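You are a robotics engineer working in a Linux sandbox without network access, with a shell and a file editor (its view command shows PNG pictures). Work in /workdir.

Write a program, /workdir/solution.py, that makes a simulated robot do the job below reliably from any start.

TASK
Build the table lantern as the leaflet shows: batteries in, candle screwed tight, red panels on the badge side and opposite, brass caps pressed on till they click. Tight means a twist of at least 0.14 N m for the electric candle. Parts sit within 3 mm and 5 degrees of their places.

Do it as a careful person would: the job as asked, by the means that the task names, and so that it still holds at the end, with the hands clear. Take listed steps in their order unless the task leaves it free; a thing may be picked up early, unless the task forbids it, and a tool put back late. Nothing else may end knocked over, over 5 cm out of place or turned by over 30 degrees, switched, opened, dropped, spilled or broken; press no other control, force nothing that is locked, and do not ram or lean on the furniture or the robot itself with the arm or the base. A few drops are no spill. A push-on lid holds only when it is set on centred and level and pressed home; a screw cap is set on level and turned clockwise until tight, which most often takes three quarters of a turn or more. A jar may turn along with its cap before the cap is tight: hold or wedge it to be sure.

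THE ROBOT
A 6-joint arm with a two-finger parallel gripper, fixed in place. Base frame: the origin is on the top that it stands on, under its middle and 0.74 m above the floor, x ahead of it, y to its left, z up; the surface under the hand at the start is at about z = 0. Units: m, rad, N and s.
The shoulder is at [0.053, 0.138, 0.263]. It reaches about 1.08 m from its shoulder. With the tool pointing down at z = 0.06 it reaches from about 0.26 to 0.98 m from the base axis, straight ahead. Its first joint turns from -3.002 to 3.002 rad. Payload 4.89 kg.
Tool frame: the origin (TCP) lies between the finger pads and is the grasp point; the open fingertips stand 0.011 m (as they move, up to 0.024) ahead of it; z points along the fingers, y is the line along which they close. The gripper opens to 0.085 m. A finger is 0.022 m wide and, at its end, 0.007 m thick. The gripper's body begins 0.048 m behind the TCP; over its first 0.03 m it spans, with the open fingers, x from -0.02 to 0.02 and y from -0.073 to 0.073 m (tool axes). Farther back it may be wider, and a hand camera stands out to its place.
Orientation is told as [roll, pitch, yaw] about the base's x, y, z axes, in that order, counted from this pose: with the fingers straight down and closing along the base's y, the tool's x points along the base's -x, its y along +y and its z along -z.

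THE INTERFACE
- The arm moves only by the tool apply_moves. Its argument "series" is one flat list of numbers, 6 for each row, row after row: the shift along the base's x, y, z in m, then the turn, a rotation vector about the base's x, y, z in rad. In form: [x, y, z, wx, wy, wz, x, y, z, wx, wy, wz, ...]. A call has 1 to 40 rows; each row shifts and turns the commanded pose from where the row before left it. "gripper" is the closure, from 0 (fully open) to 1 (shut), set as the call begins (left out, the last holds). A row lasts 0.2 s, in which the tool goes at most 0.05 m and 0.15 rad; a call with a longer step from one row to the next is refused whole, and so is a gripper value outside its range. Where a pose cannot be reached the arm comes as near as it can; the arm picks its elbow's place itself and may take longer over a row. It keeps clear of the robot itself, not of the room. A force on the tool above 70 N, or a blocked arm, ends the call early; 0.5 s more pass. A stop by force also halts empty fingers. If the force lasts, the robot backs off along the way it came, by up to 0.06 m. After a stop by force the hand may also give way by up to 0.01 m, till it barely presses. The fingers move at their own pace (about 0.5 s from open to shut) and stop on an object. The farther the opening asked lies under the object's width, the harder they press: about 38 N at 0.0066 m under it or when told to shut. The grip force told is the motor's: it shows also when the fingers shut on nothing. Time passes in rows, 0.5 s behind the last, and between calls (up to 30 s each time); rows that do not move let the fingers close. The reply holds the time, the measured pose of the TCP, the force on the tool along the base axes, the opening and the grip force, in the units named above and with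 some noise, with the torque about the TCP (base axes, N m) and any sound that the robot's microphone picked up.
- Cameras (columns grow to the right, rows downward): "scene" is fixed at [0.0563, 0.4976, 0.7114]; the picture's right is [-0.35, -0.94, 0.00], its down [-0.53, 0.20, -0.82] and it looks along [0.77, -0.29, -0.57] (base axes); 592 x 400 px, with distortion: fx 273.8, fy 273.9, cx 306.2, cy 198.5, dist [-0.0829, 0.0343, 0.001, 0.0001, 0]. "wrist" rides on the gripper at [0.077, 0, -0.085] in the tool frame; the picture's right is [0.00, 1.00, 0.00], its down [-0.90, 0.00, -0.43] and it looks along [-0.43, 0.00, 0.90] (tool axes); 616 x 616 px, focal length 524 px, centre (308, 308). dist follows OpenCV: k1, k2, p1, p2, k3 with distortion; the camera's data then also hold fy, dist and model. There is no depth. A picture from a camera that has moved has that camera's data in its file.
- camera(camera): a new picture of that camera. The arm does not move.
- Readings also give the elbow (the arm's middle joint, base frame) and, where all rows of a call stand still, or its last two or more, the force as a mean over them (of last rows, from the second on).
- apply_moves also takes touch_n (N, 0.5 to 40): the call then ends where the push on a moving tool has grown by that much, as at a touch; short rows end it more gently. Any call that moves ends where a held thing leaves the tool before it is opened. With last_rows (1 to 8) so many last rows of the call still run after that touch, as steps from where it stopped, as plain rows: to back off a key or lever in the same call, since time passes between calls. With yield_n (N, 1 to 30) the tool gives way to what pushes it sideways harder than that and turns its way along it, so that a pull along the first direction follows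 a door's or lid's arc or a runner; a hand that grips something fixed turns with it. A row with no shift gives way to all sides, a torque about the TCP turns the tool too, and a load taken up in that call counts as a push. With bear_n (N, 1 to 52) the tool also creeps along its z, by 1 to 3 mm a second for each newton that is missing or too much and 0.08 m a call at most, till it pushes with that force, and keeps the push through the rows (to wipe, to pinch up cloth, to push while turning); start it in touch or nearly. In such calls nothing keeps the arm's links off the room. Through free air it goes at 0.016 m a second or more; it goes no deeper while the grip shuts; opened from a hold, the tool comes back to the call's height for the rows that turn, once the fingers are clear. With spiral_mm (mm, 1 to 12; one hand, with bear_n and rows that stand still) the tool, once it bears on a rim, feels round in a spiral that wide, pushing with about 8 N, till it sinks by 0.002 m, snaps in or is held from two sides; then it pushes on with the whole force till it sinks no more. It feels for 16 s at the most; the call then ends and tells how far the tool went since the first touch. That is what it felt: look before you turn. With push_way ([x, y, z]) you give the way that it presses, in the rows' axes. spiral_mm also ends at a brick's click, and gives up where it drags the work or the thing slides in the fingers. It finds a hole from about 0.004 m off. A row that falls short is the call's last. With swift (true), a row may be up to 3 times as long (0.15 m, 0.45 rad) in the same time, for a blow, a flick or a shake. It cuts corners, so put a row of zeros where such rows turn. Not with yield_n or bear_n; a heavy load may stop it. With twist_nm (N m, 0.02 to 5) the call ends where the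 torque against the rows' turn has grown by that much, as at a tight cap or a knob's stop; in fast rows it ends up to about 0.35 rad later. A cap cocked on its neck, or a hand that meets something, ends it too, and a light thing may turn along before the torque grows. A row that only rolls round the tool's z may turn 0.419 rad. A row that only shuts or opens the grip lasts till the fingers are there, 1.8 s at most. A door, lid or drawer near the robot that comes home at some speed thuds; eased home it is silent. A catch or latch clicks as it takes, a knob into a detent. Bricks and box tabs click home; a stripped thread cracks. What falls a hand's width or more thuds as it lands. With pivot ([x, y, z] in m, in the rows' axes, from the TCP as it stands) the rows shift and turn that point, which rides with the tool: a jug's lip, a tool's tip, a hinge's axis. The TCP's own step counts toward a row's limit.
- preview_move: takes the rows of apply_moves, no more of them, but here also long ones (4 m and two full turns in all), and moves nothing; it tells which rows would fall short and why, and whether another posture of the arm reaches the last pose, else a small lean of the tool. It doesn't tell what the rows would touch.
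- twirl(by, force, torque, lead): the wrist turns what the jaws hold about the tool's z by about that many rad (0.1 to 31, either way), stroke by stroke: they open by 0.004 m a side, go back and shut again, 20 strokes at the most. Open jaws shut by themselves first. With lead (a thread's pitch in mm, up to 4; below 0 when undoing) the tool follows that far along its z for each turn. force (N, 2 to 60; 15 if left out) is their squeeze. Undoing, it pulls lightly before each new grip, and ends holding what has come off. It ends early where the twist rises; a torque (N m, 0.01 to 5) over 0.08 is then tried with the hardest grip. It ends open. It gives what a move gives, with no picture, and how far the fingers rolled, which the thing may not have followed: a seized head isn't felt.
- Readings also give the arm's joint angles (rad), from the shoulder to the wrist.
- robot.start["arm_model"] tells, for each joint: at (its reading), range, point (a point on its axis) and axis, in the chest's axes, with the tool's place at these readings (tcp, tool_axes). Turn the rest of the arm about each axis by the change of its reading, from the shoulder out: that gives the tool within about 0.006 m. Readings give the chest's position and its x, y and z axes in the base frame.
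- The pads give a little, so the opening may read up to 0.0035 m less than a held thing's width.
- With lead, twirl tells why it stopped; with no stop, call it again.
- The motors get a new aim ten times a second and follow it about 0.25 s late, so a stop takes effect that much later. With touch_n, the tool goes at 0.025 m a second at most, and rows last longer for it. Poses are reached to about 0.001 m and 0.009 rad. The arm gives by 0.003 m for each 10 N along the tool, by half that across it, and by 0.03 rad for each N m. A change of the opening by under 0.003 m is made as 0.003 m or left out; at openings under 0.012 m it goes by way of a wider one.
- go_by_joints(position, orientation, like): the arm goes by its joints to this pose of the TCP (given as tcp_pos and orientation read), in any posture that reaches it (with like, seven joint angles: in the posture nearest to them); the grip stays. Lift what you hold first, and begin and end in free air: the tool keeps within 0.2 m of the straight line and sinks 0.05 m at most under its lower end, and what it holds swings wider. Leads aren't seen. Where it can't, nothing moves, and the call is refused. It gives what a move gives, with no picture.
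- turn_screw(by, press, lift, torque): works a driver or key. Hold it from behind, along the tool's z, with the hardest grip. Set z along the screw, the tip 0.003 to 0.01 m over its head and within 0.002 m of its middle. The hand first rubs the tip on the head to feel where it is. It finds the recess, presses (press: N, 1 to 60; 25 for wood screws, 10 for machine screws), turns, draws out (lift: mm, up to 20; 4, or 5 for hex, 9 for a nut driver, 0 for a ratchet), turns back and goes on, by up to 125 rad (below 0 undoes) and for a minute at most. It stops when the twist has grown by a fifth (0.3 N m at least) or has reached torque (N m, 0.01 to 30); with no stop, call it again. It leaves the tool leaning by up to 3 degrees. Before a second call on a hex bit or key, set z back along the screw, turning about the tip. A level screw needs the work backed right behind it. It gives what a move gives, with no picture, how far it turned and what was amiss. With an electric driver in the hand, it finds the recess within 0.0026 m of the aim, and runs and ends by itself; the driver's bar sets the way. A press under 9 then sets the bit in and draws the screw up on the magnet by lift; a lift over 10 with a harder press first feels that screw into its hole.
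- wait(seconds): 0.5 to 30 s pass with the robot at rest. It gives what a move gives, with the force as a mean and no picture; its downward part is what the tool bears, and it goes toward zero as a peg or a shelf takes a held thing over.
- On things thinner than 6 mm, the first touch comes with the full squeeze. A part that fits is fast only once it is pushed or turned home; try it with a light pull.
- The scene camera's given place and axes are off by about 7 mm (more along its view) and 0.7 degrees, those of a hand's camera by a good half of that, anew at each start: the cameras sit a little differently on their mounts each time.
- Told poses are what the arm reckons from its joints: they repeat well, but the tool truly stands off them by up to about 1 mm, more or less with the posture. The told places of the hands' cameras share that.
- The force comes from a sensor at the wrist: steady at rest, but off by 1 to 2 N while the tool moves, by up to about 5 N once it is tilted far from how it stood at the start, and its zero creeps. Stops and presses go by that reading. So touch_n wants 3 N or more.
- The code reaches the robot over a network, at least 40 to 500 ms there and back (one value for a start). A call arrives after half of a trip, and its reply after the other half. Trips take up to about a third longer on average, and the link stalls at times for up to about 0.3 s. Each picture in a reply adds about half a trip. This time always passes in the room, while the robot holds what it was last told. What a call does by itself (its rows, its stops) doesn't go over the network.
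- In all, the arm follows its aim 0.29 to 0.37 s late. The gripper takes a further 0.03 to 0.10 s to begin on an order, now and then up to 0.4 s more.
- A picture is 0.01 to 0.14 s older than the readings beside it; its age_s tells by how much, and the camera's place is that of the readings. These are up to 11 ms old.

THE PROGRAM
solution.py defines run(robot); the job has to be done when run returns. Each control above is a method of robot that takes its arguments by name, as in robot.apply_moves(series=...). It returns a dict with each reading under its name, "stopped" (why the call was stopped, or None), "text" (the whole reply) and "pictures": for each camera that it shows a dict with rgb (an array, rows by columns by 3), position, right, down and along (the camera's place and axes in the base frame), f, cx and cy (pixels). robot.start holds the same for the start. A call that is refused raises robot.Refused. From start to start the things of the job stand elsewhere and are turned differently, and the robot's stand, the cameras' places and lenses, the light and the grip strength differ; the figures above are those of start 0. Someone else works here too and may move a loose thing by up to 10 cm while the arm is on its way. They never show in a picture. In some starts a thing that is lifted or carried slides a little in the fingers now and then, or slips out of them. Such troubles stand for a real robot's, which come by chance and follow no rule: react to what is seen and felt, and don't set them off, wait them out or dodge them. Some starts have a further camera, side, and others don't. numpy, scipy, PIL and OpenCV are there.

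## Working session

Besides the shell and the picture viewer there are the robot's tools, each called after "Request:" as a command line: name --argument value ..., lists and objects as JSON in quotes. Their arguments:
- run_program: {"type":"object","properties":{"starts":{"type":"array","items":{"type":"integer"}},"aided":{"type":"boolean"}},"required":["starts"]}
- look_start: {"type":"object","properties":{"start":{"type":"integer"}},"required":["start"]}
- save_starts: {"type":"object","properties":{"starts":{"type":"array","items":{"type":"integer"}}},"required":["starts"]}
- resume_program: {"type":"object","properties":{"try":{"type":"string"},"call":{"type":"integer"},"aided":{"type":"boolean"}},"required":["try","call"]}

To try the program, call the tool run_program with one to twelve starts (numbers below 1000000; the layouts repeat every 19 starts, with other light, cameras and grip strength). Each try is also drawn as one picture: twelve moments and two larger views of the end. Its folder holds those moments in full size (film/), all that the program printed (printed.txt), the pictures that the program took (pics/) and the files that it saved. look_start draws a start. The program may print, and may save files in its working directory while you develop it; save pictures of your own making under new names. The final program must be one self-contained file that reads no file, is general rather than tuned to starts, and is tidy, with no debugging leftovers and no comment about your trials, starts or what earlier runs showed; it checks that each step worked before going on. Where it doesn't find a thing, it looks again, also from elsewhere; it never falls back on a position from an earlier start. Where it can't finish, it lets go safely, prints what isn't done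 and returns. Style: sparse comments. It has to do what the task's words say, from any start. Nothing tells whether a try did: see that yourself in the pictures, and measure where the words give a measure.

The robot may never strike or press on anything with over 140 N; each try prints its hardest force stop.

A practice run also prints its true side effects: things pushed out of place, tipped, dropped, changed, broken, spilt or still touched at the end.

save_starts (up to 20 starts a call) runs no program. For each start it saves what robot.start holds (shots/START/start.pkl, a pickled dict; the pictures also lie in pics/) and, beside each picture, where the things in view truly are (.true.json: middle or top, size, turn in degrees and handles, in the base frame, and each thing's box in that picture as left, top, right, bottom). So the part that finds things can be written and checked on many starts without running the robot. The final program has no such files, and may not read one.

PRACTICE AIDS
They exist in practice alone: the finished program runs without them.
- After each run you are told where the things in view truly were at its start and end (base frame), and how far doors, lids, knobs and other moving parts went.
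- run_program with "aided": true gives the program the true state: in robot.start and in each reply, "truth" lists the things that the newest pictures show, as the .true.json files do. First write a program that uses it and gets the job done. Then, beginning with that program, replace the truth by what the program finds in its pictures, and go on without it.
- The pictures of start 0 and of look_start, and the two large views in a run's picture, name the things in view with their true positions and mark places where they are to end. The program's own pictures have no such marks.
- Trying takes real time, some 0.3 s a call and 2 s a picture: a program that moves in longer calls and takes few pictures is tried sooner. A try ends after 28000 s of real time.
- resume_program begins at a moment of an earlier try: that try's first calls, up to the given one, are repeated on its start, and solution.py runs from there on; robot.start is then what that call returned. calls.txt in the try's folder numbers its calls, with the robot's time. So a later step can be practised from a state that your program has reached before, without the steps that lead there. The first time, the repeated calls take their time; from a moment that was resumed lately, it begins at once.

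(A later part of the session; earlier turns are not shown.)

```bash
cd /workdir && cat src/d_scene.py src/e_arm.py src/f_worker.py
```

```text
# ---------------------------------------------------------------- finding things

# kind of rack: what it holds and how high that stands off the table
RACKS = {"post rack": ("post", 0.005), "panel rack": ("panel", 0.004), "strip rack": ("strip", 0.004)}
RACK_SLOTS = (np.arange(4) - 1.5) * 0.055
RACK_LEAN = 0.048


def brassy(t):
    return t[..., 1] - t[..., 2] > 0.75


def green(t):
    return (t[..., 1] - t[..., 0] > 0.16) & (t[..., 1] - t[..., 2] > 0.03)


def creamy(t):
    return (t[..., 1] > 0.35) & (t[..., 0] - t[..., 2] > 0.08) & (t[..., 0] - t[..., 2] < 0.6)


def lying(axis, angle, height):
    return pose((0, 0, height * MM), rot(axis * angle))


# the ways in which a thing can rest on the table
RESTS = {
    "base": [pose()], "frame": [pose()], "holder": [pose()], "leaflet": [pose()],
    "battery": [pose(), lying(EY, PI / 2, 7.1)],
    "candle": [pose(), lying(EY, PI / 2, 24)],
    "cap": [pose(), lying(EY, PI / 2, 9)],
    "post": [lying(EY, PI / 2, 9)],
    "strip": [lying(EX, PI / 2, 2.6)],
    "panel": [lying(EX, PI / 2, 2.6)],
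}
# the colour that gives a round thing away, and how far up its axis it lies
CUES = {"battery": [(green, 0.017)], "cap": [(brassy, 0.009)], "candle": [(brassy, 0.08), (creamy, 0.035)]}


class Scene:
    def __init__(self, things=(), z=0.0):
        self.things, self.z = list(things), z

    def all(self, kind):
        return [t for t in self.things if t.kind == kind]

    def but(self, *left_out):
        return [t for t in self.things if t not in left_out]

    def find_base(self, plan):
        shape, fits = SHAPES["base"], []
        for z in np.arange(-0.04, 0.061, 0.02):
            for T in plan.matches(shape, level(0, 0, z), PI / 2, 2):
                fits += [fit(shape, T @ turned(EZ, a), plan.views, (0.01, 0.01, 0.01, 0, 0, 0.1), reach=0.008)
                         for a in (0, PI / 2)]
        best = max(fits, key=lambda f: f.score * (f.count > 150))
        return Thing("base", best.pose) if best.score > 0.5 else None

    def find_rack(self, kind, plan):
        """Adds the rack and the four parts in it."""
        shape, (part, foot) = SHAPES[kind], RACKS[kind]
        pattern = slab(*(shape.bounds[1] - shape.bounds[0]) / MM, 5, False)
        top = (foot + SHAPES[part].bounds[1][2]) / MM
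        for x in RACK_SLOTS / MM:
            if part == "post":
                pattern.patch((x, 0, top - 23), 9 * EX, 9 * EY)
            for off in {"post": (), "panel": (-5, 5), "strip": (-2, 2)}[part]:
                pattern.line((x + off, -53, top), (x + off, 53, top), EZ)
        best, choice = 0.0, None
        for T in plan.matches(pattern, level(0, 0, self.z), PI, 6):
            views = showing(plan.views, T[:3, 3], shape.radius)
            found = fit(shape, T, views, ON_TABLE, self.things + rack_load(kind, T), reach=0.008)
            rack, load = Thing(kind, found.pose), rack_load(kind, found.pose)
            fits = [fit_racked(t, views, self.things + [rack] + [o for o in load if o is not t]) for t in load]
            score = min(found.score, np.mean([f.score for f in fits]))
            if score > best and self.room_for(rack):
                best, choice = score, (rack, load, fits)
        if best > 0.33:
            rack, load, fits = choice
            for thing, found in zip(load, fits):
                thing.pose = found.pose
            self.things += [rack] + load

    def empty_slots(self, kind):
        """Parts of this kind as they would stand in the free slots of their rack."""
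        return [part for rack in self.all(kind + " rack") for part in rack_load(rack.kind, rack.pose)
                if all(apart(part.pose, t.pose)[0] > 0.01 for t in self.all(kind))]

    def room_for(self, thing):
        points = np.r_[carry(thing.pose, thing.shape.cloud), [thing.centre]]
        return all(o.shape.distance(carry(inverse(o.pose), points)).min() + o.shape.berth > -0.004
                   and np.linalg.norm(o.centre - thing.centre) > 0.01 for o in self.but(thing))

    def find_flat(self, kind, plan):
        """Places where the pictures show a flat-sided thing of this kind, the best first."""
        shape, fits = SHAPES[kind], []
        for rest in RESTS[kind]:
            turn = 2 * PI if kind in ("leaflet", "post") else PI
            for T in plan.matches(shape, level(0, 0, self.z) @ rest, turn, 12 if kind == "leaflet" else 5):
                views = showing(plan.views, T[:3, 3], shape.radius)
                found = fit(shape, T, views, ON_TABLE, self.things, reach=0.02 if kind == "leaflet" else 0.005)
                if found.count > 40 and (kind != "leaflet" or is_paper(found.pose, views)):
                    fits.append(found)
        return sorted(fits, key=lambda f: -f.score)

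    def find_round(self, kind, views):
        """Places where the pictures show a round thing of this kind, the best first."""
        shape, fits, tried = SHAPES[kind], [], []
        for (cue, along), view in itertools.product(CUES[kind], views):
            _, _, stats, middles = cv2.connectedComponentsWithStats(cue(view.tints).astype(np.uint8))
            for area, pixel in zip(stats[1:, cv2.CC_STAT_AREA], middles[1:]):
                for rest in RESTS[kind] if area > 12 else ():
                    anchor = carry(rest, along * EZ)
                    spot = view.hit(pixel, self.z + anchor[2])
                    size = np.sqrt(area) * np.linalg.norm(spot - view.pose[:3, 3]) / view.focal
                    if not (0.035 < size < 0.075 if cue is creamy else 0.004 < size < 0.03):
                        continue
                    if spot[0] < 0.1 or np.hypot(*spot[:2]) > 1.1 or not view.sees(spot[None], self.things)[0]:
                        continue
                    if any(r is rest and np.linalg.norm(spot - s) < 0.005 for r, s in tried):
                        continue
                    tried.append((rest, spot))
                    near = showing(views, spot, 0)[:4]
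                    yaws = [0] if rest[2, 2] > 0.9 else np.arange(0, 2 * PI, min(PI / 8, 0.012 / shape.radius))
                    poses = [level(*spot, yaw) @ pose(-anchor) @ rest for yaw in yaws]
                    for T in likeliest(shape, poses, near, self.things, 0.006, 0.0015)[:3]:
                        fits.append(fit(shape, T, near, ON_TABLE, self.things, reach=0.1 * shape.radius))
        return sorted((f for f in fits if f.count > 25), key=lambda f: -f.score)

    def add_found(self, kind, fits, wanted):
        added = []
        for found in fits:
            thing = Thing(kind, found.pose)
            if found.score > (0.25 if kind == "leaflet" else 0.5) and len(self.all(kind)) < wanted and self.room_for(thing):
                self.things.append(thing)
                added.append(thing)
        return added


def rack_load(kind, T):
    part, foot = RACKS[kind]
    return [Thing(part, T @ level(x, 0, foot, PI / 2)) for x in RACK_SLOTS]


def fit_racked(thing, views, others):
    """How a part stands in the slot in whose middle it was put."""
    if thing.kind == "post":
        T = max((thing.pose @ turned(EZ, k * PI / 2) for k in range(4)), key=lambda T: groove_evidence(T, views, others))
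        return fit(thing.shape, T, views, (0.001, 0.001, 0.0005, 0.008, 0.008, 0.02), others, T, 0.003)
    poses = [thing.pose @ turned(EX, a) for a in np.linspace(-RACK_LEAN, RACK_LEAN, 5)]
    T = likeliest(thing.shape, poses, views, others, 0.001, 0.001)[0]
    return fit(thing.shape, T, views, (0.002, 0.001, 0.0005, 0.02, 0.002, 0.01), others, T, 0.002)


def showing(views, point, radius):
    """The views that have this ball in their field, the nearest first."""
    def depth(view):
        return np.linalg.norm(point - view.pose[:3, 3])

    def inside(view):
        if not radius:
            return view.sees(point[None])[0]
        return np.all(np.abs(view.project(point) - view.middle) < view.size / 2 + radius * view.focal / depth(view))
    return sorted(filter(inside, views), key=depth)


def is_paper(T, views):
    across, up = np.meshgrid(np.linspace(-0.2, 0.2, 12), np.linspace(0.03, 0.97, 8))
    t = tint_at(carry(T, np.c_[across.ravel(), 0.149 * up.ravel(), 0.005 + 0.259 * up.ravel()]), views, ())
    return len(t) > 30 and np.mean((t[:, 1] > -0.25) & (t[:, 0] - t[:, 2] > 0.12)) > 0.6


def redness(panel, views, things):
    """The share of a panel's print that looks red less the share that looks blue, or 0 if too little shows."""
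    x, z = (grid.ravel() for grid in np.meshgrid(np.linspace(-0.04, 0.04, 9), np.linspace(0.02, 0.095, 9)))
    tints = [np.zeros((0, 3))]
    for view in views:
        facing = unit(carry(inverse(panel.pose), view.pose[:3, 3]))[1]
        if abs(facing) > 0.2:
            tints.append(tint_at(carry(panel.pose, np.c_[x, 0 * x + 0.004 * np.sign(facing), z]), [view], things))
    t = np.concatenate(tints)
    return np.mean(t[:, 0] - t[:, 1] > 0.7) - np.mean(t[:, 0] - t[:, 2] < -0.1) if len(t) > 25 else 0.0


def facing_badge(T, views, things):
    """The base's pose, turned by quarters so that its red badge lies toward -y, or None if no badge shows."""
    badge = np.c_[np.linspace(-0.012, 0.012, 9), np.full(9, -0.0772), np.full(9, 0.029)]

    def glow(P):
        t = tint_at(carry(P, badge), views, [*things, Thing("base", P)])
        return np.percentile(2 * t[:, 0] - 1.5 * t[:, 1], 75) if len(t) else -np.inf
    log('badge', np.array([glow(T @ turned(EZ, k * PI / 2)) for k in range(4)]))  # DEV
    best = max((T @ turned(EZ, k * PI / 2) for k in range(4)), key=glow)
    return best if glow(best) > 0.6 else None


def groove_evidence(T, views, things):
    """Positive where a post's dark grooves show on the faces that this pose gives them."""
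    total = 0.0
    heights = np.linspace(0.04, 0.165, 16)[:, None] * EZ
    for view, (face, sign) in itertools.product(views, ((EX, 1), (EY, 1), (-EX, -1), (-EY, -1))):
        if unit(carry(inverse(T), view.pose[:3, 3]) - 0.12 * EZ) @ face < 0.2:
            continue
        lanes = [carry(T, heights + 0.009 * face + off * np.cross(EZ, face)) for off in (-0.006, 0, 0.006)]
        seen = view.sees(lanes[0], things) & view.sees(lanes[2], things)
        if seen.sum() > 3:
            left, middle, right = (sample(view.logs, view.project(lane[seen]))[:, 0] for lane in lanes)
            total += sign * seen.mean() * (np.clip(np.median(np.minimum(left, right) - middle), 0, 0.5) - 0.2)
    return total


# ---------------------------------------------------------------- the arm

SHOULDER = np.array([0.06, 0.0, 0.263])
UPPER_ARM, FOREARM, WRIST, SIDESTEP, HAND = 0.425, 0.392, 0.1, 0.134, 0.242
JOINT_LOW = np.array([-2.4, -1.0, 0.22, -1.0, 0.3, -2.98])
JOINT_HIGH = np.array([2.0, 1.8, 2.72, 4.6, 2.84, 2.98])
OPEN = 0.085


class Trouble(Exception):
    """A step did not go as planned."""


def joints_for(T):
    """The joint angles for a tool pose with the elbow up, or None."""
    z = T[:3, 2]
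    hub = T[:3, 3] - HAND * z - SHOULDER
    swing = heading(hub) - np.arcsin(min(SIDESTEP / np.hypot(hub[0], hub[1]), 1))
    ahead, left = np.array([np.cos(swing), np.sin(swing), 0]), np.array([-np.sin(swing), np.cos(swing), 0])
    pitch = np.arctan2(-z @ ahead, -z[2])
    link = np.cos(pitch) * ahead - np.sin(pitch) * EZ
    out, up = (hub - WRIST * link) @ ahead, (hub - WRIST * link)[2]
    cosine = (out ** 2 + up ** 2 - UPPER_ARM ** 2 - FOREARM ** 2) / (2 * UPPER_ARM * FOREARM)
    if abs(cosine) > 1:
        return None
    elbow = np.arccos(cosine)
    lift = np.arctan2(out, up) - np.arctan2(FOREARM * np.sin(elbow), UPPER_ARM + FOREARM * cosine)
    roll = np.arctan2(link @ T[:3, 1], -link @ T[:3, 0])
    q = np.array([swing, lift, elbow, lift + elbow - pitch, np.arccos(np.clip(z @ left, -1, 1)), roll])
    return q if np.all((JOINT_LOW < q) & (q < JOINT_HIGH)) else None


def skeleton(q):
    """The arm's left direction, its elbow, wrist and hub, and the tool pose."""
    ahead, left = np.array([np.cos(q[0]), np.sin(q[0]), 0]), np.array([-np.sin(q[0]), np.cos(q[0]), 0])
    pitch = q[1] + q[2] - q[3]
    elbow = SHOULDER + UPPER_ARM * (np.sin(q[1]) * ahead + np.cos(q[1]) * EZ)
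    wrist = elbow + FOREARM * (np.sin(q[1] + q[2]) * ahead + np.cos(q[1] + q[2]) * EZ)
    hub = wrist + SIDESTEP * left + WRIST * (np.cos(pitch) * ahead - np.sin(pitch) * EZ)
    axes = rot(EZ * q[0]) @ rot(EY * pitch) @ rot(EX * (PI / 2 - q[4])) @ DOWN @ rot(EZ * q[5])
    return left, elbow, wrist, hub, pose(hub + HAND * axes[:, 2], axes)


def tool_at(q):
    return skeleton(q)[-1]


def beads(a, b, radius, count):
    return np.c_[a + np.linspace(0, 1, count)[:, None] * (b - a), np.full(count, radius)]


def packed(low, high):
    """Balls that fill a box given in mm."""
    low, high = np.minimum(low, high) * MM, np.maximum(low, high) * MM
    r = min(high - low) / 2
    grid = [np.linspace(a + r, b - r, 1 + int(np.ceil((b - a - 2 * r) / (1.4 * r) - 0.01))) for a, b in zip(low, high)]
    return np.array([(*p, r) for p in itertools.product(*grid)] + [(*p, 0) for p in itertools.product(*zip(low, high))])


@functools.cache
def hand_balls(width):
    """The hand at an opening given in mm, as balls in the tool's frame."""
    tip, half = fingertip(width * MM) / MM, width / 2
    boxes = [((-20, -65 - width / 10, -85), (20, 65 + width / 10, -58)), ((-20, -40, -70), (20, 40, -48)),
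             ((-58, -18, -128), (-35, 18, -92)), ((40, -16, -135), (101, 16, -88))]
    for s in (-1, 1):
        boxes += [((-11, s * half, tip - 38), (11, s * (half + 7), tip)),
                  ((-12, s * (half + 3), tip - 45), (12, s * (half + 13), tip - 12)),
                  ((-17, s * (half + 2), tip - 60), (17, s * (half + 31), tip - 42)),
                  ((-19, s * half, -70), (19, s * (53 + 0.24 * width), tip - 58))]
    return np.concatenate([packed(*box) for box in boxes] + [beads(-0.11 * EZ, -0.15 * EZ, 0.042, 3)])


def body_balls(q, width, load):
    """The arm, the hand and the points that it carries, or None where the hand is too near the arm."""
    left, elbow, wrist, hub, T = skeleton(q)
    side, z = wrist + SIDESTEP * left, T[:3, 2]
    hand = np.concatenate([hand_balls(round(width / MM)), np.c_[load, np.zeros(len(load))]])
    hand = np.c_[carry(T, hand[:, :3]), hand[:, 3]]
    limbs = np.concatenate([beads(SHOULDER - 0.12 * EZ, SHOULDER, 0.08, 3),
                            beads(SHOULDER + 0.14 * left, elbow + 0.14 * left, 0.056, 13),
                            beads(elbow + 0.15 * left, elbow + 0.01 * left, 0.06, 5),
                            beads(elbow + 0.007 * left, wrist + 0.007 * left, 0.042, 17)])
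    if np.min(cdist(hand[:, :3], limbs[:, :3]) - hand[:, 3:] - limbs[:, 3]) < 0.015:
        return None
    return np.concatenate([hand, limbs, beads(wrist - 0.02 * left, side, 0.045, 5),
                           beads(side + 0.2 * (side - hub), hub, 0.045, 4), beads(hub - 0.02 * z, hub + 0.07 * z, 0.045, 3)])


def joint_line(a, b):
    """Tool poses, a row apart, that take the joints straight from a to b."""
    steps = max(1, int(np.ceil(np.abs(b - a).max() / 0.14)))
    while True:
        poses = [tool_at(a + (b - a) * t) for t in np.linspace(0, 1, steps + 1)]
        most = np.max([np.divide(apart(*pair), (0.046, 0.14)) for pair in zip(poses, poses[1:])])
        if most <= 1:
            return poses[1:]
        steps = int(steps * most) + 1


def straight(A, B, stride=0.04):
    return between(A, B, max(1, int(np.ceil(np.max(np.divide(apart(A, B), (stride, min(0.14, 8 * stride))))))))


class Space:
    """Tells where the arm may go among some things, with a given opening and load."""

    def __init__(self, things, floor, width=OPEN, load=np.zeros((0, 3))):
        self.things = [(t.shape, inverse(t.pose), t.centre) for t in things]
        self.floor, self.width, self.load = floor, width, load

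    def gaps(self, postures):
        """The clearance at each posture, or -1 all through if any cannot be taken."""
        balls = []
        for q in postures:
            balls.append(None if q is None else body_balls(q, self.width, self.load))
            if balls[-1] is None:
                return np.full(len(postures), -1.0)
        centres, radii = np.array(balls)[..., :3], np.array(balls)[..., 3]
        heights = centres[..., 2] - radii - self.floor
        gaps = np.minimum(np.minimum(5 * heights, heights + 0.005), 0.04)
        for shape, back, middle in self.things:
            near = np.sum((centres - middle) ** 2, axis=-1) < (radii + shape.radius + 0.05) ** 2
            if near.any():
                gaps[near] = np.minimum(gaps[near], shape.distance(carry(back, centres[near])) - radii[near])
        return gaps.min(1)

    def gap(self, *poses):
        """The least clearance on straight lines through these tool poses."""
        way = list(poses[:1]) + [T for pair in zip(poses, poses[1:]) for T in straight(*pair, 0.015)]
        postures = [joints_for(T) for T in way]
        least = self.gaps(postures).min()
        return -1.0 if least > -1 and np.abs(np.diff(postures, axis=0)).max(initial=0) > 0.5 else least

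    def open_between(self, a, b, room, first=1.0, last=1.0):
        """Whether the joints can go straight with this much room, or less near a tight end."""
        length = np.abs(b - a) @ (0.8, 0.8, 0.55, 0.35, 0.35, 0.1)
        t = np.linspace(0, 1, int(length / 0.02) + 4)
        need = np.minimum(np.minimum(0.6 * first + 8 * room * length * t, 0.6 * last + 8 * room * length * (1 - t)), room)
        return all(np.all(self.gaps(a + (b - a) * t[k::4, None]) > need[k::4]) for k in (2, 0, 1, 3))

    def route(self, A, B):
        """Postures that lead from one tool pose to the other, or None."""
        a, b = joints_for(A), joints_for(B)
        if a is None or b is None:
            return None
        first, last = (min(gap, 3 * gap - 0.001) for gap in self.gaps([a, b]))
        for room in (0.025, 0.012, 0.005):
            if self.open_between(a, b, room, first, last):
                return [a, b]
            leaving, coming = [], []
            for height, righted in itertools.product(self.floor + np.arange(0.16, 0.56, 0.065), (False, True)):
                for T, q, gap, found, others in ((A, a, first, leaving, coming), (B, b, last, coming, leaving)):
                    via = raised(T, height, righted)
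                    if via is None or any(np.abs(via - v).max() < 0.03 for v in found):
                        continue
                    if self.open_between(q, via, room, gap):
                        found.append(via)
                        for other in others[:-3:-1]:
                            if self.open_between(via, other, room):
                                return [a, via, other, b] if found is leaving else [a, other, via, b]
        return None


def raised(T, height, righted):
    """A posture with the tool over this pose, drawn in or out as far as the reach needs."""
    axes = T[:3, :3]
    if righted:
        axes = rot(unit(np.cross(axes[:, 2], -EZ)) * np.arccos(np.clip(-axes[2, 2], -1, 1))) @ axes
    for scale in (1, 0.97, 0.94, 0.9, 0.85, 0.78, 1.15, 1.4):
        q = joints_for(pose((*T[:2, 3] * scale, max(height, T[2, 3])), axes))
        if q is not None:
            return q
    return None


class Arm:
    def __init__(self, robot):
        self.robot, self.reading = robot, robot.start
        self.aim, self.doubt = self.tool, np.full(6, 0.3)

    @property
    def tool(self):
        return pose(self.reading["tcp_pos"], Rotation.from_euler("xyz", self.reading["orientation"]).as_matrix() @ DOWN)

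    @property
    def width(self):
        return float(np.clip(self.reading["width"], 0, OPEN))

    @property
    def force(self):
        return np.array(self.reading["contact_force"])

    @property
    def twist(self):
        return self.reading["torque"][2]

    def follow(self, poses, **options):
        """Sends one row for each pose. Returns why the robot stopped, if it did."""
        for first in range(0, len(poses), 40):
            way = [self.aim] + poses[first:first + 40]
            rows = [(*(B[:3, 3] - A[:3, 3]), *rotvec(B[:3, :3] @ A[:3, :3].T)) for A, B in zip(way, way[1:])]
            self.reading = self.robot.apply_moves(series=[float(v) for row in rows for v in row], **options)
            self.aim, stopped, tool = way[-1], self.reading["stopped"], self.tool
            if stopped and "row's line" in stopped:
                passed = [T for pair in zip(way, way[1:]) for T in [pair[0]] + straight(*pair, 0.0002)]
                self.aim = min(passed, key=lambda T: np.hypot(*np.multiply(apart(T, tool), (1, 0.05))))
                self.doubt += 50 * unit(np.multiply(rows[-1], (1, 1, 1, 0.05, 0.05, 0.05))) ** 2
            elif stopped or "bear_n" in options or "yield_n" in options:
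                self.lose_track()
            if stopped:
                return stopped
        return None

    def through(self, *stations, **options):
        """Goes straight from station to station, each a pose and the stride to reach it with."""
        poses = [self.aim]
        for T, stride in stations:
            poses += straight(poses[-1], T, stride)
        return self.follow(poses[1:], **options)

    def line(self, T, stride=0.04, **options):
        return self.through((T, stride), **options)

    def shift(self, by, stride=0.04, **options):
        return self.line(shifted(self.aim, by), stride, **options)

    def fly(self, poses, **options):
        """A move through free air, at whose end the reckoned aim is checked against the reading."""
        stopped = self.follow(poses + poses[-1:], **options)
        if stopped:
            raise Trouble(stopped)
        tool, gain = self.tool, self.doubt / (self.doubt + 1)
        self.aim = pose(self.aim[:3, 3] + gain[:3] * (tool - self.aim)[:3, 3],
                        rot(gain[3:] * rotvec(tool[:3, :3] @ self.aim[:3, :3].T)) @ self.aim[:3, :3])
        self.doubt = gain
        if apart(tool, self.aim)[0] > 0.003:
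            self.lose_track()

    def lose_track(self):
        self.aim, self.doubt = self.tool, np.full(6, 50.0)

    def grip(self, width):
        self.follow([self.aim] * 2, gripper=float(np.clip(1 - width / OPEN, 0, 1)))


# ---------------------------------------------------------------- moving and looking

CAMERA, GAZE = np.array([0.077, 0.0, -0.085]), unit(np.array([-0.43, 0.0, 0.9]))
# rings of survey poses: distance from the arm's axis, pitch of the tool, bearings in degrees
SURVEY = ((0.40, 0.44, (-50, -17, 17, 50)), (0.60, 0.12, (45, 27, 9, -9, -27, -45)))
WORK_AREA = ((0.05, -0.85), (1.05, 0.75))


def bearing(point):
    return heading(point - SHOULDER)


class Worker:
    """The arm with its camera and what is known of the things around it."""

    def __init__(self, robot):
        self.arm, self.lens, self.scene = Arm(robot), Lens(), Scene()
        self.held, self.hold = None, None

    def space(self, *ignored):
        load = carry(self.hold, self.held.shape.cloud) if self.held else np.zeros((0, 3))
        return Space(self.scene.but(self.held, *ignored), self.scene.z, self.arm.width, load)

    def go(self, T):
        route = self.space().route(self.arm.aim, T)
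        if route is None:
            raise Trouble("no free way for the arm")
        legs = [joint_line(a, b) for a, b in zip(route, route[1:])]
        self.arm.fly([P for leg in legs for P in leg + leg[-1:]][:-1])

    def withdraw(self):
        posture = raised(self.arm.aim, 0.42, True)
        if posture is None:
            posture = raised(pose(self.arm.aim[:3, 3], rot(EZ * bearing(self.arm.aim[:3, 3])) @ DOWN), 0.42, True)
        self.go(tool_at(posture))

    def snap(self):
        picture = self.arm.robot.camera(camera="wrist")["pictures"]["wrist"]
        if self.held:
            self.held.pose = self.arm.tool @ self.hold
        return View(picture, self.lens, self.arm.tool, self.arm.width)

    def look(self, points, distance, earlier=(), ignored=(), slant=0.0):
        """A view of the points from a free place, and from another side than the earlier views."""
        target, space, here = points.mean(0), self.space(), joints_for(self.arm.aim)
        others, options = self.scene.but(self.held, *ignored), []
        for far, lean, yaw in itertools.product((1, 1.3, 1.7), (0, 0.3, 0.6), np.arange(12) * PI / 6):
            axes = rot(EZ * bearing(target)) @ rot(-EY * lean) @ rot(EZ * yaw) @ rot(-EY * slant) @ DOWN
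            eye = target - far * distance * axes @ GAZE
            T = pose(eye - axes @ CAMERA, axes)
            q = joints_for(T)
            if q is not None:
                alike = max((unit(target - v.pose[:3, 3]) @ axes @ GAZE for v in earlier), default=0)
                travel = 0 if here is None else np.abs(q - here).max()
                hidden = covered(eye, points, others).mean()
                options.append((far + lean + 0.1 * travel + 4 * hidden + 8 * max(alike - 0.8, 0), T))
        for _, T in sorted(options, key=lambda o: o[0]):
            if space.gap(T) > 0.015 and space.route(self.arm.aim, T):
                self.go(T)
                return self.snap()
        raise Trouble("no place to look from")

    def survey(self, offset=0.0):
        """Views of the whole work area from above."""
        views = []
        self.withdraw()
        for radius, pitch, bearings in SURVEY:
            for angle in np.radians(bearings) + offset:
                spot = SHOULDER[:2] + radius * np.array([np.cos(angle), np.sin(angle)])
                self.go(pose((*spot, 0.42), rot(EZ * angle) @ rot(EY * pitch) @ DOWN))
                views.append(self.snap())
        return views
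```

```bash
cd /workdir && cat src/g_grips.py src/h_seats.py src/i_finder.py
```

```text
# ---------------------------------------------------------------- choosing grips

ROUND = ("battery", "candle", "cap")
WIDTHS = {"battery": 14, "candle": 48, "cap": 18, "post": 18, "panel": 5, "strip": 5, "frame": 14, "base": 39, "leaflet": 3}
STANDOFF, RETREAT = 0.065, 0.05


class Grip:
    """The tool's pose in a part's frame, with the fingertips so many mm past a point of the part."""

    def __init__(self, point, frame, tilt, width, depth, cost):
        axes = rot(frame) @ rot(EY * tilt) @ DOWN
        self.width, self.cost = width * MM, cost
        self.tool = pose(np.array(point) * MM + axes[:, 2] * (depth * MM - fingertip(self.width)), axes)


def both_ways(*values):
    return [s * v for v in values for s in (1, -1)]


def low_depth(tilt, radius):
    """How far slanted fingertips can go past the axis of a lying part before they meet the table."""
    return (radius - 1.3 - 11 * abs(np.cos(tilt))) / abs(np.sin(tilt))


def grips(thing):
    kind, width, none = thing.kind, WIDTHS[thing.kind], np.zeros(3)
    tilts, slants = [0] + both_ways(0.2, 0.4, 0.6, 0.85), both_ways(0.8, 1.0, 1.2, 1.4, PI / 2, 1.9, 2.3)
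    quarters = np.arange(4)[:, None] * PI / 2 * EZ
    if kind == "battery" and thing.upright:
        found = [Grip(41 * EZ, none, t, width, 12 - 8 * abs(t), abs(t)) for t in tilts]
    elif kind == "battery":
        found = [Grip(40 * EZ, none, t, width, low_depth(t, 7), abs(t - 0.9) / 2) for t in slants[2:]]
    elif kind == "candle" and thing.upright:
        found = [Grip(52 * EZ, none, t, width, 16, abs(t)) for t in tilts]
    elif kind == "candle":
        found = [Grip(44 * EZ, none, t, width, depth, abs(t - 0.7) / 3 + (14 - depth) / 20)
                 for t in both_ways(0.6) + slants for depth in (14, 4)]
    elif kind == "cap" and thing.upright:
        found = [Grip((2 + 11 * abs(np.sin(t))) * EZ, none, t, width, 0, abs(t)) for t in tilts]
    elif kind == "cap":
        found = [Grip((5.5 + 4.5 * abs(t) if abs(t) < 1.6 else 6) * EZ, none, t, width, low_depth(t, 9),
                      abs(abs(t) - 1.25) + 0.4 * (t < 0)) for t in slants]
    elif kind == "post" and thing.upright:
        found = [Grip(150 * EZ, q, t, width, 19, abs(t)) for q in quarters for t in tilts]
    elif kind == "post":
        found = [Grip(120 * EZ, q, t, width, low_depth(t, 9), abs(t - 0.9) / 2) for q in quarters for t in slants]
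    elif kind == "base":
        found = [Grip(45 * EZ, k * PI / 4 * EZ, t, width, 7 - 10 * abs(t), abs(t)) for k in range(8) for t in tilts[:5]]
    elif kind == "leaflet":
        found = [Grip((aside, 149, 264), rotvec(rot(-EX * PI / 6) @ rot(q)), t, width, 22, abs(t) + abs(aside) / 100)
                 for q in quarters[::2] for t in tilts[:5] for aside in (0, -60, 60)]
    else:
        height, depth = {"panel": (102, 10), "strip": (30, 8), "frame": (45, 14)}[kind]
        found = [Grip((aside, 0, height), q, t, width, depth, abs(t) + abs(aside) / 40)
                 for q in quarters[::2] for t in tilts for aside in (0, -18, 18)]
    return sorted(found, key=lambda grip: grip.cost)


def rough_grips(thing):
    """Grips askew on a lying cap, which are good enough to fetch it out of a corner."""
    if thing.kind != "cap" or thing.upright:
        return []
    found = [Grip(9 * EZ, EX * yaw, t, 8.9 + 12.2 * abs(np.sin(yaw)) + 8.9 * np.cos(yaw), low_depth(t, 9), 2 + abs(np.cos(t)))
             for yaw in [PI / 2] + both_ways(1.15, 0.75, 0.35) for t in both_ways(0.8, 1.0, 1.2, PI / 2, 1.9, 2.1, 2.3)]
    return sorted(found, key=lambda grip: grip.cost)


def likes(kind, T):
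    """The poses in which a part looks and fits as in this one."""
    if kind in ROUND and abs(T[2, 2]) < 0.5:
        across = unit(np.cross(T[:3, 2], EZ))
        T = pose(T[:3, 3], np.c_[np.cross(across, T[:3, 2]), across, T[:3, 2]])
        return [T @ turned(EZ, half + roll) for half in (0, PI) for roll in ((0, -0.3, 0.3) if kind == "candle" else (0,))]
    count = 24 if kind in ROUND else 1 if kind == "post" else 2
    return [T @ turned(EZ, 2 * PI * k / count) for k in range(count)]


def backed(T, distance):
    return shifted(T, -distance * T[:3, 2])


def awkwardness(space, T, *others):
    """Grows as the room between T and the other poses gets tight or the arm nears the ends of its reach."""
    gap = space.gap(T)
    for other in others:
        gap = min(gap, space.gap(T, other)) if gap > 0.0008 else gap
    if gap <= 0.0008:
        return np.inf
    q = joints_for(T)
    return 100 * max(0.006 - gap, 0) + np.maximum(0.25 - np.minimum(q - JOINT_LOW, JOINT_HIGH - q), 0).sum()


class Move:
    """A way to take a part: the grip, the part's pose as gripped and the opening to come with."""

    def __init__(self, cost, grip, start, opening):
        self.cost, self.grip, self.start, self.opening = cost, grip, start, opening


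class Planner:
    """Chooses how to take a part so that it can also be put where it has to go."""

    def __init__(self, part, others, floor):
        self.part, self.others, self.floor = part, others, floor
        self.grips, self.rough = grips(part), rough_grips(part)

    def taking(self, T, grip):
        """The move that takes the part at T with this grip, or None."""
        kind, best = self.part.kind, Move(np.inf, grip, T, OPEN)
        for spare in (0.016, 0.009):
            space = Space(self.others + [Thing(kind, T)], self.floor, grip.width + spare)
            for P in likes(kind, T) if kind in ROUND else [T]:
                tool = P @ grip.tool
                cost = grip.cost + awkwardness(space, tool, backed(tool, STANDOFF)) + abs(tool[2, 1])
                if cost < best.cost and joints_for(shifted(tool, 0.032 * EZ)) is not None:
                    best = Move(cost, grip, P, space.width)
                if best.cost < grip.cost + 0.06:
                    return best
        return best if best.cost < np.inf else None

    def can_take(self, more_grips=()):
        return any(self.taking(self.part.pose, grip) for grip in [*self.grips, *more_grips])

    def putting(self, goals, rise, grip_tool, width):
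        """The cost of lowering the part by so much onto the best goal, that goal's index and the part's pose."""
        space, best = Space(self.others, self.floor, width + 0.008), (np.inf, None, None)
        for k, goal in enumerate(goals):
            for P in likes(self.part.kind, goal):
                tool = P @ grip_tool
                cost = awkwardness(space, tool, shifted(tool, rise * EZ), backed(tool, RETREAT))
                if cost < best[0]:
                    best = (cost, k, P)
                if cost < 0.01:
                    return best
        return best

    def move(self, T, goals, rise, known=None, more_grips=()):
        """The best move from T to any of the goals, or None."""
        best, least, known = None, np.inf, {} if known is None else known
        for grip in [*self.grips, *more_grips]:
            move = self.taking(T, grip) if grip.cost + known.get(grip, 0) < least else None
            if move and move.cost < least:
                if grip not in known:
                    known[grip] = self.putting(goals, rise, grip.tool, grip.width)[0]
                move.cost += known[grip]
                if move.cost < least:
                    best, least = move, move.cost
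        return best

    def free_spots(self):
        """Roomy spots on the part of the table that the things stand on, the best first."""
        corners = np.concatenate([carry(t.pose, t.shape.cloud) for t in self.others])[:, :2]
        hull = cv2.convexHull(corners.astype(np.float32))
        grid = np.mgrid[WORK_AREA[0][0]:WORK_AREA[1][0]:0.02, WORK_AREA[0][1]:WORK_AREA[1][1]:0.02].reshape(2, -1).T
        spots = np.array([(*p, self.floor) for p in grid if cv2.pointPolygonTest(hull, tuple(p), True) > 0.02])
        low, high = (np.min([t.shape.distance(carry(inverse(t.pose), spots + h * EZ)) for t in self.others], axis=0)
                     for h in (0.01, 0.2))
        merit = 2 * np.minimum(low, 0.07) + np.minimum(high, 0.18) - 0.3 * np.abs(np.hypot(*spots[:, :2].T) - 0.68)
        chosen = []
        for k in np.argsort(-merit):
            if low[k] > self.part.shape.radius + 0.012 and all(np.linalg.norm(spots[k] - s) > 0.09 for s in chosen):
                chosen.append(spots[k])
        return chosen[:5]

    def laid_at(self, spot, rest):
        """The part's poses if it rested in this way at that spot."""
        middle = carry(rest, np.mean(self.part.shape.bounds, axis=0))
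        return [level(*spot, yaw) @ pose(-middle * (1, 1, 0)) @ rest for yaw in np.arange(12) * PI / 6]

    def resting_places(self):
        return [T for spot in self.free_spots() for rest in RESTS[self.part.kind] for T in self.laid_at(spot, rest)]

    def detour(self, goals, rise, coming=()):
        """A place from which the part can go to a goal once the coming things stand, and the move to that place."""
        known, later = {}, Planner(self.part, [*self.others, *coming], self.floor)
        if self.part.racked or not self.can_take(self.rough):
            return None, None
        rest = min(RESTS[self.part.kind], key=lambda T: abs(T[2, 2] - self.part.pose[2, 2]))
        for spot in later.free_spots():
            onward = [later.move(T, goals, rise, known) for T in self.laid_at(spot, rest)]
            for second in sorted(filter(None, onward), key=lambda move: move.cost):
                first = self.move(self.part.pose, [second.start], 0.03, more_grips=self.rough)
                if first:
                    return second.start, first
        return None, None

    def can_deliver(self, goals, rise):
        return bool(self.move(self.part.pose, goals, rise) or self.detour(goals, rise)[1])

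    def slide(self, T):
        """The move that slides the part over the table to this pose, or None."""
        for grip in self.grips:
            space, ends = Space(self.others, self.floor, grip.width + 0.024), (self.part.pose @ grip.tool, T @ grip.tool)
            if space.gap(backed(ends[0], STANDOFF), *ends, backed(ends[1], RETREAT)) > 0.004:
                return Move(grip.cost, grip, self.part.pose, space.width)
        return None

    def leaflet_aside(self, leaflet, goals, rise):
        """The nearest place for the leaflet at which it no longer bars the way, or None."""
        part, rest = self.part, [t for t in self.others if t is not leaflet]
        without = Planner(part, rest, self.floor)
        if not without.can_deliver(goals, rise):
            return None
        tools = [m.start @ m.grip.tool for m in (without.taking(part.pose, grip) for grip in self.grips + self.rough) if m][:12]
        steps = itertools.product(np.arange(-7, 8) * 0.03, np.arange(-5, 3) * 0.02, np.arange(-3, 4) * 0.13)
        for T in slides(leaflet, steps, rest + [part]):
            moved = [Thing("leaflet", T)]
            if (max(map(Space(moved, self.floor - 1).gap, tools)) > 0.015
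                    and Planner(leaflet, rest + [part], self.floor).slide(T)
                    and Planner(part, rest + moved, self.floor).can_deliver(goals, rise)):
                return T
        return None


def slides(thing, steps, others):
    """The poses, the nearest first, that a thing can slide to by these shifts and turns in its own frame."""
    points = np.concatenate([carry(t.pose, t.shape.cloud) for t in others])

    def room(T):
        return thing.shape.distance(carry(inverse(T), points)).min()

    need = min(room(thing.pose) - 0.001, 0.008)
    for x, y, yaw in sorted(steps, key=lambda s: np.linalg.norm(np.multiply(s, (1, 1, 0.5 * thing.shape.radius)))):
        T = thing.pose @ level(x, y, 0, yaw)
        if all(room(S) > need for S in between(thing.pose, T, 4)[::-1]):
            yield T


# ---------------------------------------------------------------- the lantern

class Seat:
    """A part's place in the base's frame."""

    def __init__(self, kind, place, red=False):
        self.kind, self.pose, self.red = kind, place, red


def side(k, z):
    """The middle of a side of the lantern; side 0 has the badge."""
    return turned(EZ, k * PI / 2) @ pose((0, -0.058, z))


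# in the leaflet's order
SEATS = ([Seat("battery", pose((0.00835 * a, 0, 0.035))) for a in (-1, 1)]
         + [Seat("candle", pose(0.042 * EZ))]
         + [Seat("post", level(0.058 * a, 0.058 * b, 0.014, k * PI / 2)) for k, (a, b) in enumerate(CORNERS)]
         + [Seat("panel", side(k, 0.035), red=k % 2 == 0) for k in range(4)]
         + [Seat("strip", side(k, 0.147)) for k in range(4)]
         + [Seat("frame", pose(0.185 * EZ))]
         + [Seat("cap", pose((0.058 * a, 0.058 * b, 0.1975))) for a, b in CORNERS])
NEEDED = collections.Counter(seat.kind for seat in SEATS)
# how far over its seat a part enters it, and how far over it the part is clear of the lantern
ENTRY = {"battery": 0.020, "candle": 0.013, "post": 0.021, "panel": 0.150, "strip": 0.038, "frame": 0.023, "cap": 0.0105}
CLEAR = {**ENTRY, "candle": 0.044, "panel": 0.173, "strip": 0.061}
HEADROOM = 0.025
THREAD_PITCH, TIGHT = 0.0032, 0.2
PATIENCE = 20


def lantern(T, *kinds):
    return [Thing(seat.kind, T @ seat.pose) for seat in SEATS if seat.kind in kinds]


def roomy_place(base, others, floor):
    """The nearest pose of the base at which the arm reaches all round the lantern and no part is shut in."""
    def suits(T):
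        for part in others:
            if part.kind in ("battery", "candle", "panel", "strip") and np.linalg.norm(part.centre - T[:3, 3]) < 0.25:
                walls = [Thing("base", T)] if part.kind in ROUND else lantern(T, "post", "panel")
                if not Planner(part, walls, floor).can_take():
                    return False
        for panel in lantern(T, "panel"):
            planner = Planner(panel, [], floor)
            if all(planner.putting([panel.pose], 0.2, grip.tool, grip.width)[0] == np.inf for grip in planner.grips[:10]):
                return False
        return True

    marks = np.arange(-5, 6) * 0.015
    places = slides(base, itertools.product(marks, marks, np.arange(-2, 3) * 0.2), others)
    return next(filter(suits, places), base.pose)


# ---------------------------------------------------------------- keeping track of things

class Finder(Worker):
    def __init__(self, robot):
        super().__init__(robot)
        self.base, self.base_moved = None, False
        self.last_seen, self.surveys = {}, 0

    @property
    def seated(self):
        return [t for t in self.scene.things if t.seat]

    def fresh_survey(self):
        self.surveys += 1
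        return self.survey((0.0, 0.15, -0.15)[(self.surveys - 1) % 3])

    def take_stock(self):
        views = self.fresh_survey()
        plan = Plan(views, *WORK_AREA)
        self.base = self.scene.find_base(plan)
        if self.base is None:
            raise Trouble("the lantern's base is not to be seen")
        self.find_large_things(plan)
        views += self.calibrate(views)
        plan = Plan(views, *WORK_AREA)
        self.find_large_things(plan)
        for kind in ("frame", "holder"):
            self.scene.add_found(kind, self.scene.find_flat(kind, plan), 1)
        for kind in ("candle", "battery", "cap"):
            self.scene.add_found(kind, self.scene.find_round(kind, views), NEEDED[kind])
        log('\n' + '\n'.join('  ' + t.kind + ' ' + desc(t.pose) for t in self.scene.things))  # DEV
        turned_right = facing_badge(self.base.pose, views, self.scene.but(self.base))
        if turned_right is None or not all(self.scene.all(kind) for kind in RACKS):
            raise Trouble("the badge or a rack is not to be seen")
        self.base.pose, self.base_moved = turned_right, False
        for panel in self.scene.all("panel"):
            self.read_colour(panel, views)

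    def find_large_things(self, plan):
        scene = self.scene
        scene.things, scene.z = [self.base], self.base.pose[2, 3]
        scene.add_found("leaflet", scene.find_flat("leaflet", plan), 1)
        for kind in RACKS:
            scene.find_rack(kind, plan)

    def calibrate(self, views):
        """Learns the table's height and colour and the camera's mounting from views round the base."""
        base, others, close = self.base, self.scene.but(self.base), []
        top = carry(base.pose, base.shape.edges[::8, 0])
        for _ in range(4):
            close.append(self.look(top, 0.27, close, [base]))
        for reach in (0.012, 0.003):
            base.pose = fit(base.shape, base.pose, views + close, (0.01, 0.01, 0.01, 0, 0, 0.1), others,
                            reach=reach, lens=self.lens).pose
        for view in close:
            self.see_lantern(view)
        base.pose[2, 3] = self.scene.z = self.feel_height() - 0.035
        for reach in (0.005, 0.002):
            base.pose = fit(base.shape, base.pose, views + close, (0.01, 0.01, 0, 0.002, 0.002, 0.1), others,
                            reach=reach, lens=self.lens).pose
        log('felt base', desc(base.pose), self.lens.error[:3, 3] * 1e3, rotvec(self.lens.error[:3, :3]) * 1e3)  # DEV
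        base.pose = level(*base.pose[:3, 3], heading(base.pose[:3, 0]))
        turn = np.linspace(0, 4 * PI, 120)
        ring = carry(base.pose, np.c_[np.cos(turn), np.sin(turn), 0 * turn] * np.linspace(0.12, 0.14, 120)[:, None])
        tints = tint_at(ring, views + close, self.scene.things)
        warmth = tints[:, 0] - tints[:, 2]
        self.lens.cast = self.lens.cast + np.median(tints[warmth < np.percentile(warmth, 60)], axis=0)
        return close

    def feel_height(self):
        """Touches the base's top with the shut fingers and returns its height."""
        self.arm.grip(0)
        spots = [carry(self.base.pose, (0.033 * a, 0.033 * b, 0.035)) for a, b in CORNERS]
        poses = [pose(spot + (fingertip(0) + 0.012) * EZ, rot(EZ * yaw) @ DOWN)
                 for spot in spots for yaw in np.arange(8) * PI / 4]
        above = max(poses, key=self.space(self.base).gap)
        self.go(shifted(above, 0.04 * EZ))
        self.see_lantern(self.snap())
        touched = self.arm.through((above, 0.005), (shifted(above, -0.025 * EZ), 0.001), touch_n=4)
        height = self.arm.tool[2, 3] - fingertip(0)
        self.arm.fly(straight(self.arm.aim, shifted(above, 0.05 * EZ)))
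        if not touched or abs(height - spots[0][2]) > 0.008:
            raise Trouble("the base is not where it was seen")
        return height

    def read_colour(self, panel, views):
        others, closer = self.scene.things, []
        while abs(share := redness(panel, views + closer, others)) < 0.08:
            if len(closer) == 4:
                self.forget(panel)
                raise Trouble("the colour of a panel is not to be seen")
            closer.append(self.look(panel.centre[None], 0.3, closer, [panel]))
        panel.red = bool(share > 0)

    def lantern_shape(self):
        back = inverse(self.base.pose)
        return Assembly([(t.shape, back @ t.pose) for t in [self.base] + self.seated])

    def move_lantern(self, T):
        change = level(*T[:2, 3], self.scene.z, heading(T[:3, 0])) @ inverse(self.base.pose)
        for thing in [self.base] + self.seated:
            thing.pose = change @ thing.pose

    def see_lantern(self, view):
        """The base's pose as this view shows it."""
        found = fit(self.lantern_shape(), self.base.pose, [view], (0.002, 0.002, 0.0002, 0, 0, 0.01),
                    self.scene.but(self.base, *self.seated), reach=0.003)
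        log('  lantern', diff(inverse(self.base.pose) @ found.pose), found.score, found.count)  # DEV
        if found.score < 0.5:
            self.base_moved = True
            raise Trouble("the lantern is not where it was")
        return found.pose

    def find_lantern(self):
        base, views = self.base, []
        shape, others = self.lantern_shape(), self.scene.but(base, self.held, *self.seated)
        for _ in range(4):
            views.append(self.look(base.pose[None, :3, 3] + 0.1 * EZ, 0.38, views, [base] + self.seated))
            plan, fits = Plan(views, base.pose[:2, 3] - 0.3, base.pose[:2, 3] + 0.3), []
            for T in plan.matches(shape, level(0, 0, self.scene.z), PI / 2, 4) + [base.pose]:
                nearest = min((T @ turned(EZ, k * PI / 2) for k in range(4)), key=lambda P: apart(P, base.pose)[1])
                badged = facing_badge(nearest, views, others)
                fits.append(fit(shape, nearest if badged is None else badged, views, ON_TABLE, others, reach=0.006))
            best = max(fits, key=lambda f: f.score * (f.count > 100))
            log('find lantern', desc(best.pose), best.score, best.count)  # DEV
            if best.score > 0.5 and len(views) > 1:
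                self.move_lantern(best.pose)
                self.base_moved = False
                return
        raise Trouble("the lantern is not to be seen")

    def forget(self, thing):
        self.last_seen[thing.kind] = np.r_[thing.centre[:2], self.scene.z]
        self.scene.things.remove(thing)

    def restock(self, kind):
        """Looks for a missing thing: round the spot where it was last, then all over the table."""
        spot, views = self.last_seen.pop(kind, None), []
        if spot is not None:
            around = spot + 0.06 * np.array([(a, b, 0.2) for a, b in CORNERS + ((0, 0),)])
            for _ in range(4):
                views.append(self.look(around, 0.3 + 1.2 * SHAPES[kind].radius, views))
                if len(views) > 1 and self.search(kind, views):
                    return
        if not self.search(kind, views + self.fresh_survey()):
            raise Trouble(f"a {kind} is not to be found")

    def search(self, kind, views):
        scene = self.scene
        fits = scene.find_round(kind, views) if kind in ROUND else scene.find_flat(kind, Plan(views, *WORK_AREA))
        log('search', kind, [(desc(f.pose), round(f.score, 2)) for f in fits[:4]])  # DEV
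        added = []
        for part in scene.empty_slots(kind):
            found = fit_racked(part, views, scene.things)
            log('  slot', found.score, found.count)  # DEV
            if found.score > 0.5 and found.count > 40 and len(scene.all(kind)) < NEEDED[kind]:
                added.append(Thing(kind, found.pose))
                scene.things.append(added[-1])
        added += scene.add_found(kind, fits, NEEDED.get(kind, 1))
        for panel in added if kind == "panel" else ():
            self.read_colour(panel, views)
        return added

    def confirm(self, part, view):
        """Corrects the pose of a part that is about to be taken."""
        before, rest = part.pose, Scene(self.scene.but(part), self.scene.z)
        if part.racked:
            found = fit(part.shape, before, [view], (0.001, 0.001, 0.0003, 0.01, 0.003, 0.01), rest.things, before, 0.002)
        else:
            turn = 0 if part.kind in ROUND and part.upright else 0.1
            found = fit(part.shape, before, [view], (0.004, 0.004, 0, 0, 0, turn), rest.things)
        log('  confirm', diff(inverse(before) @ found.pose), found.score, found.count)  # DEV
        for rival in rest.find_round(part.kind, [view]) if part.kind in ROUND else ():
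            other = Thing(part.kind, rival.pose)
            if rival.score > found.score + 0.1 and np.linalg.norm(other.centre - part.centre) < 0.04 and rest.room_for(other):
                log('  rival', desc(rival.pose), rival.score)  # DEV
                found = rival
        if found.score < 0.45:
            self.forget(part)
            raise Trouble(f"the {part.kind} is not where it was")
        part.pose = found.pose
        if np.any(np.greater(apart(before, part.pose), (0.007, 0.3))):
            raise Trouble(f"the {part.kind} has shifted")
```

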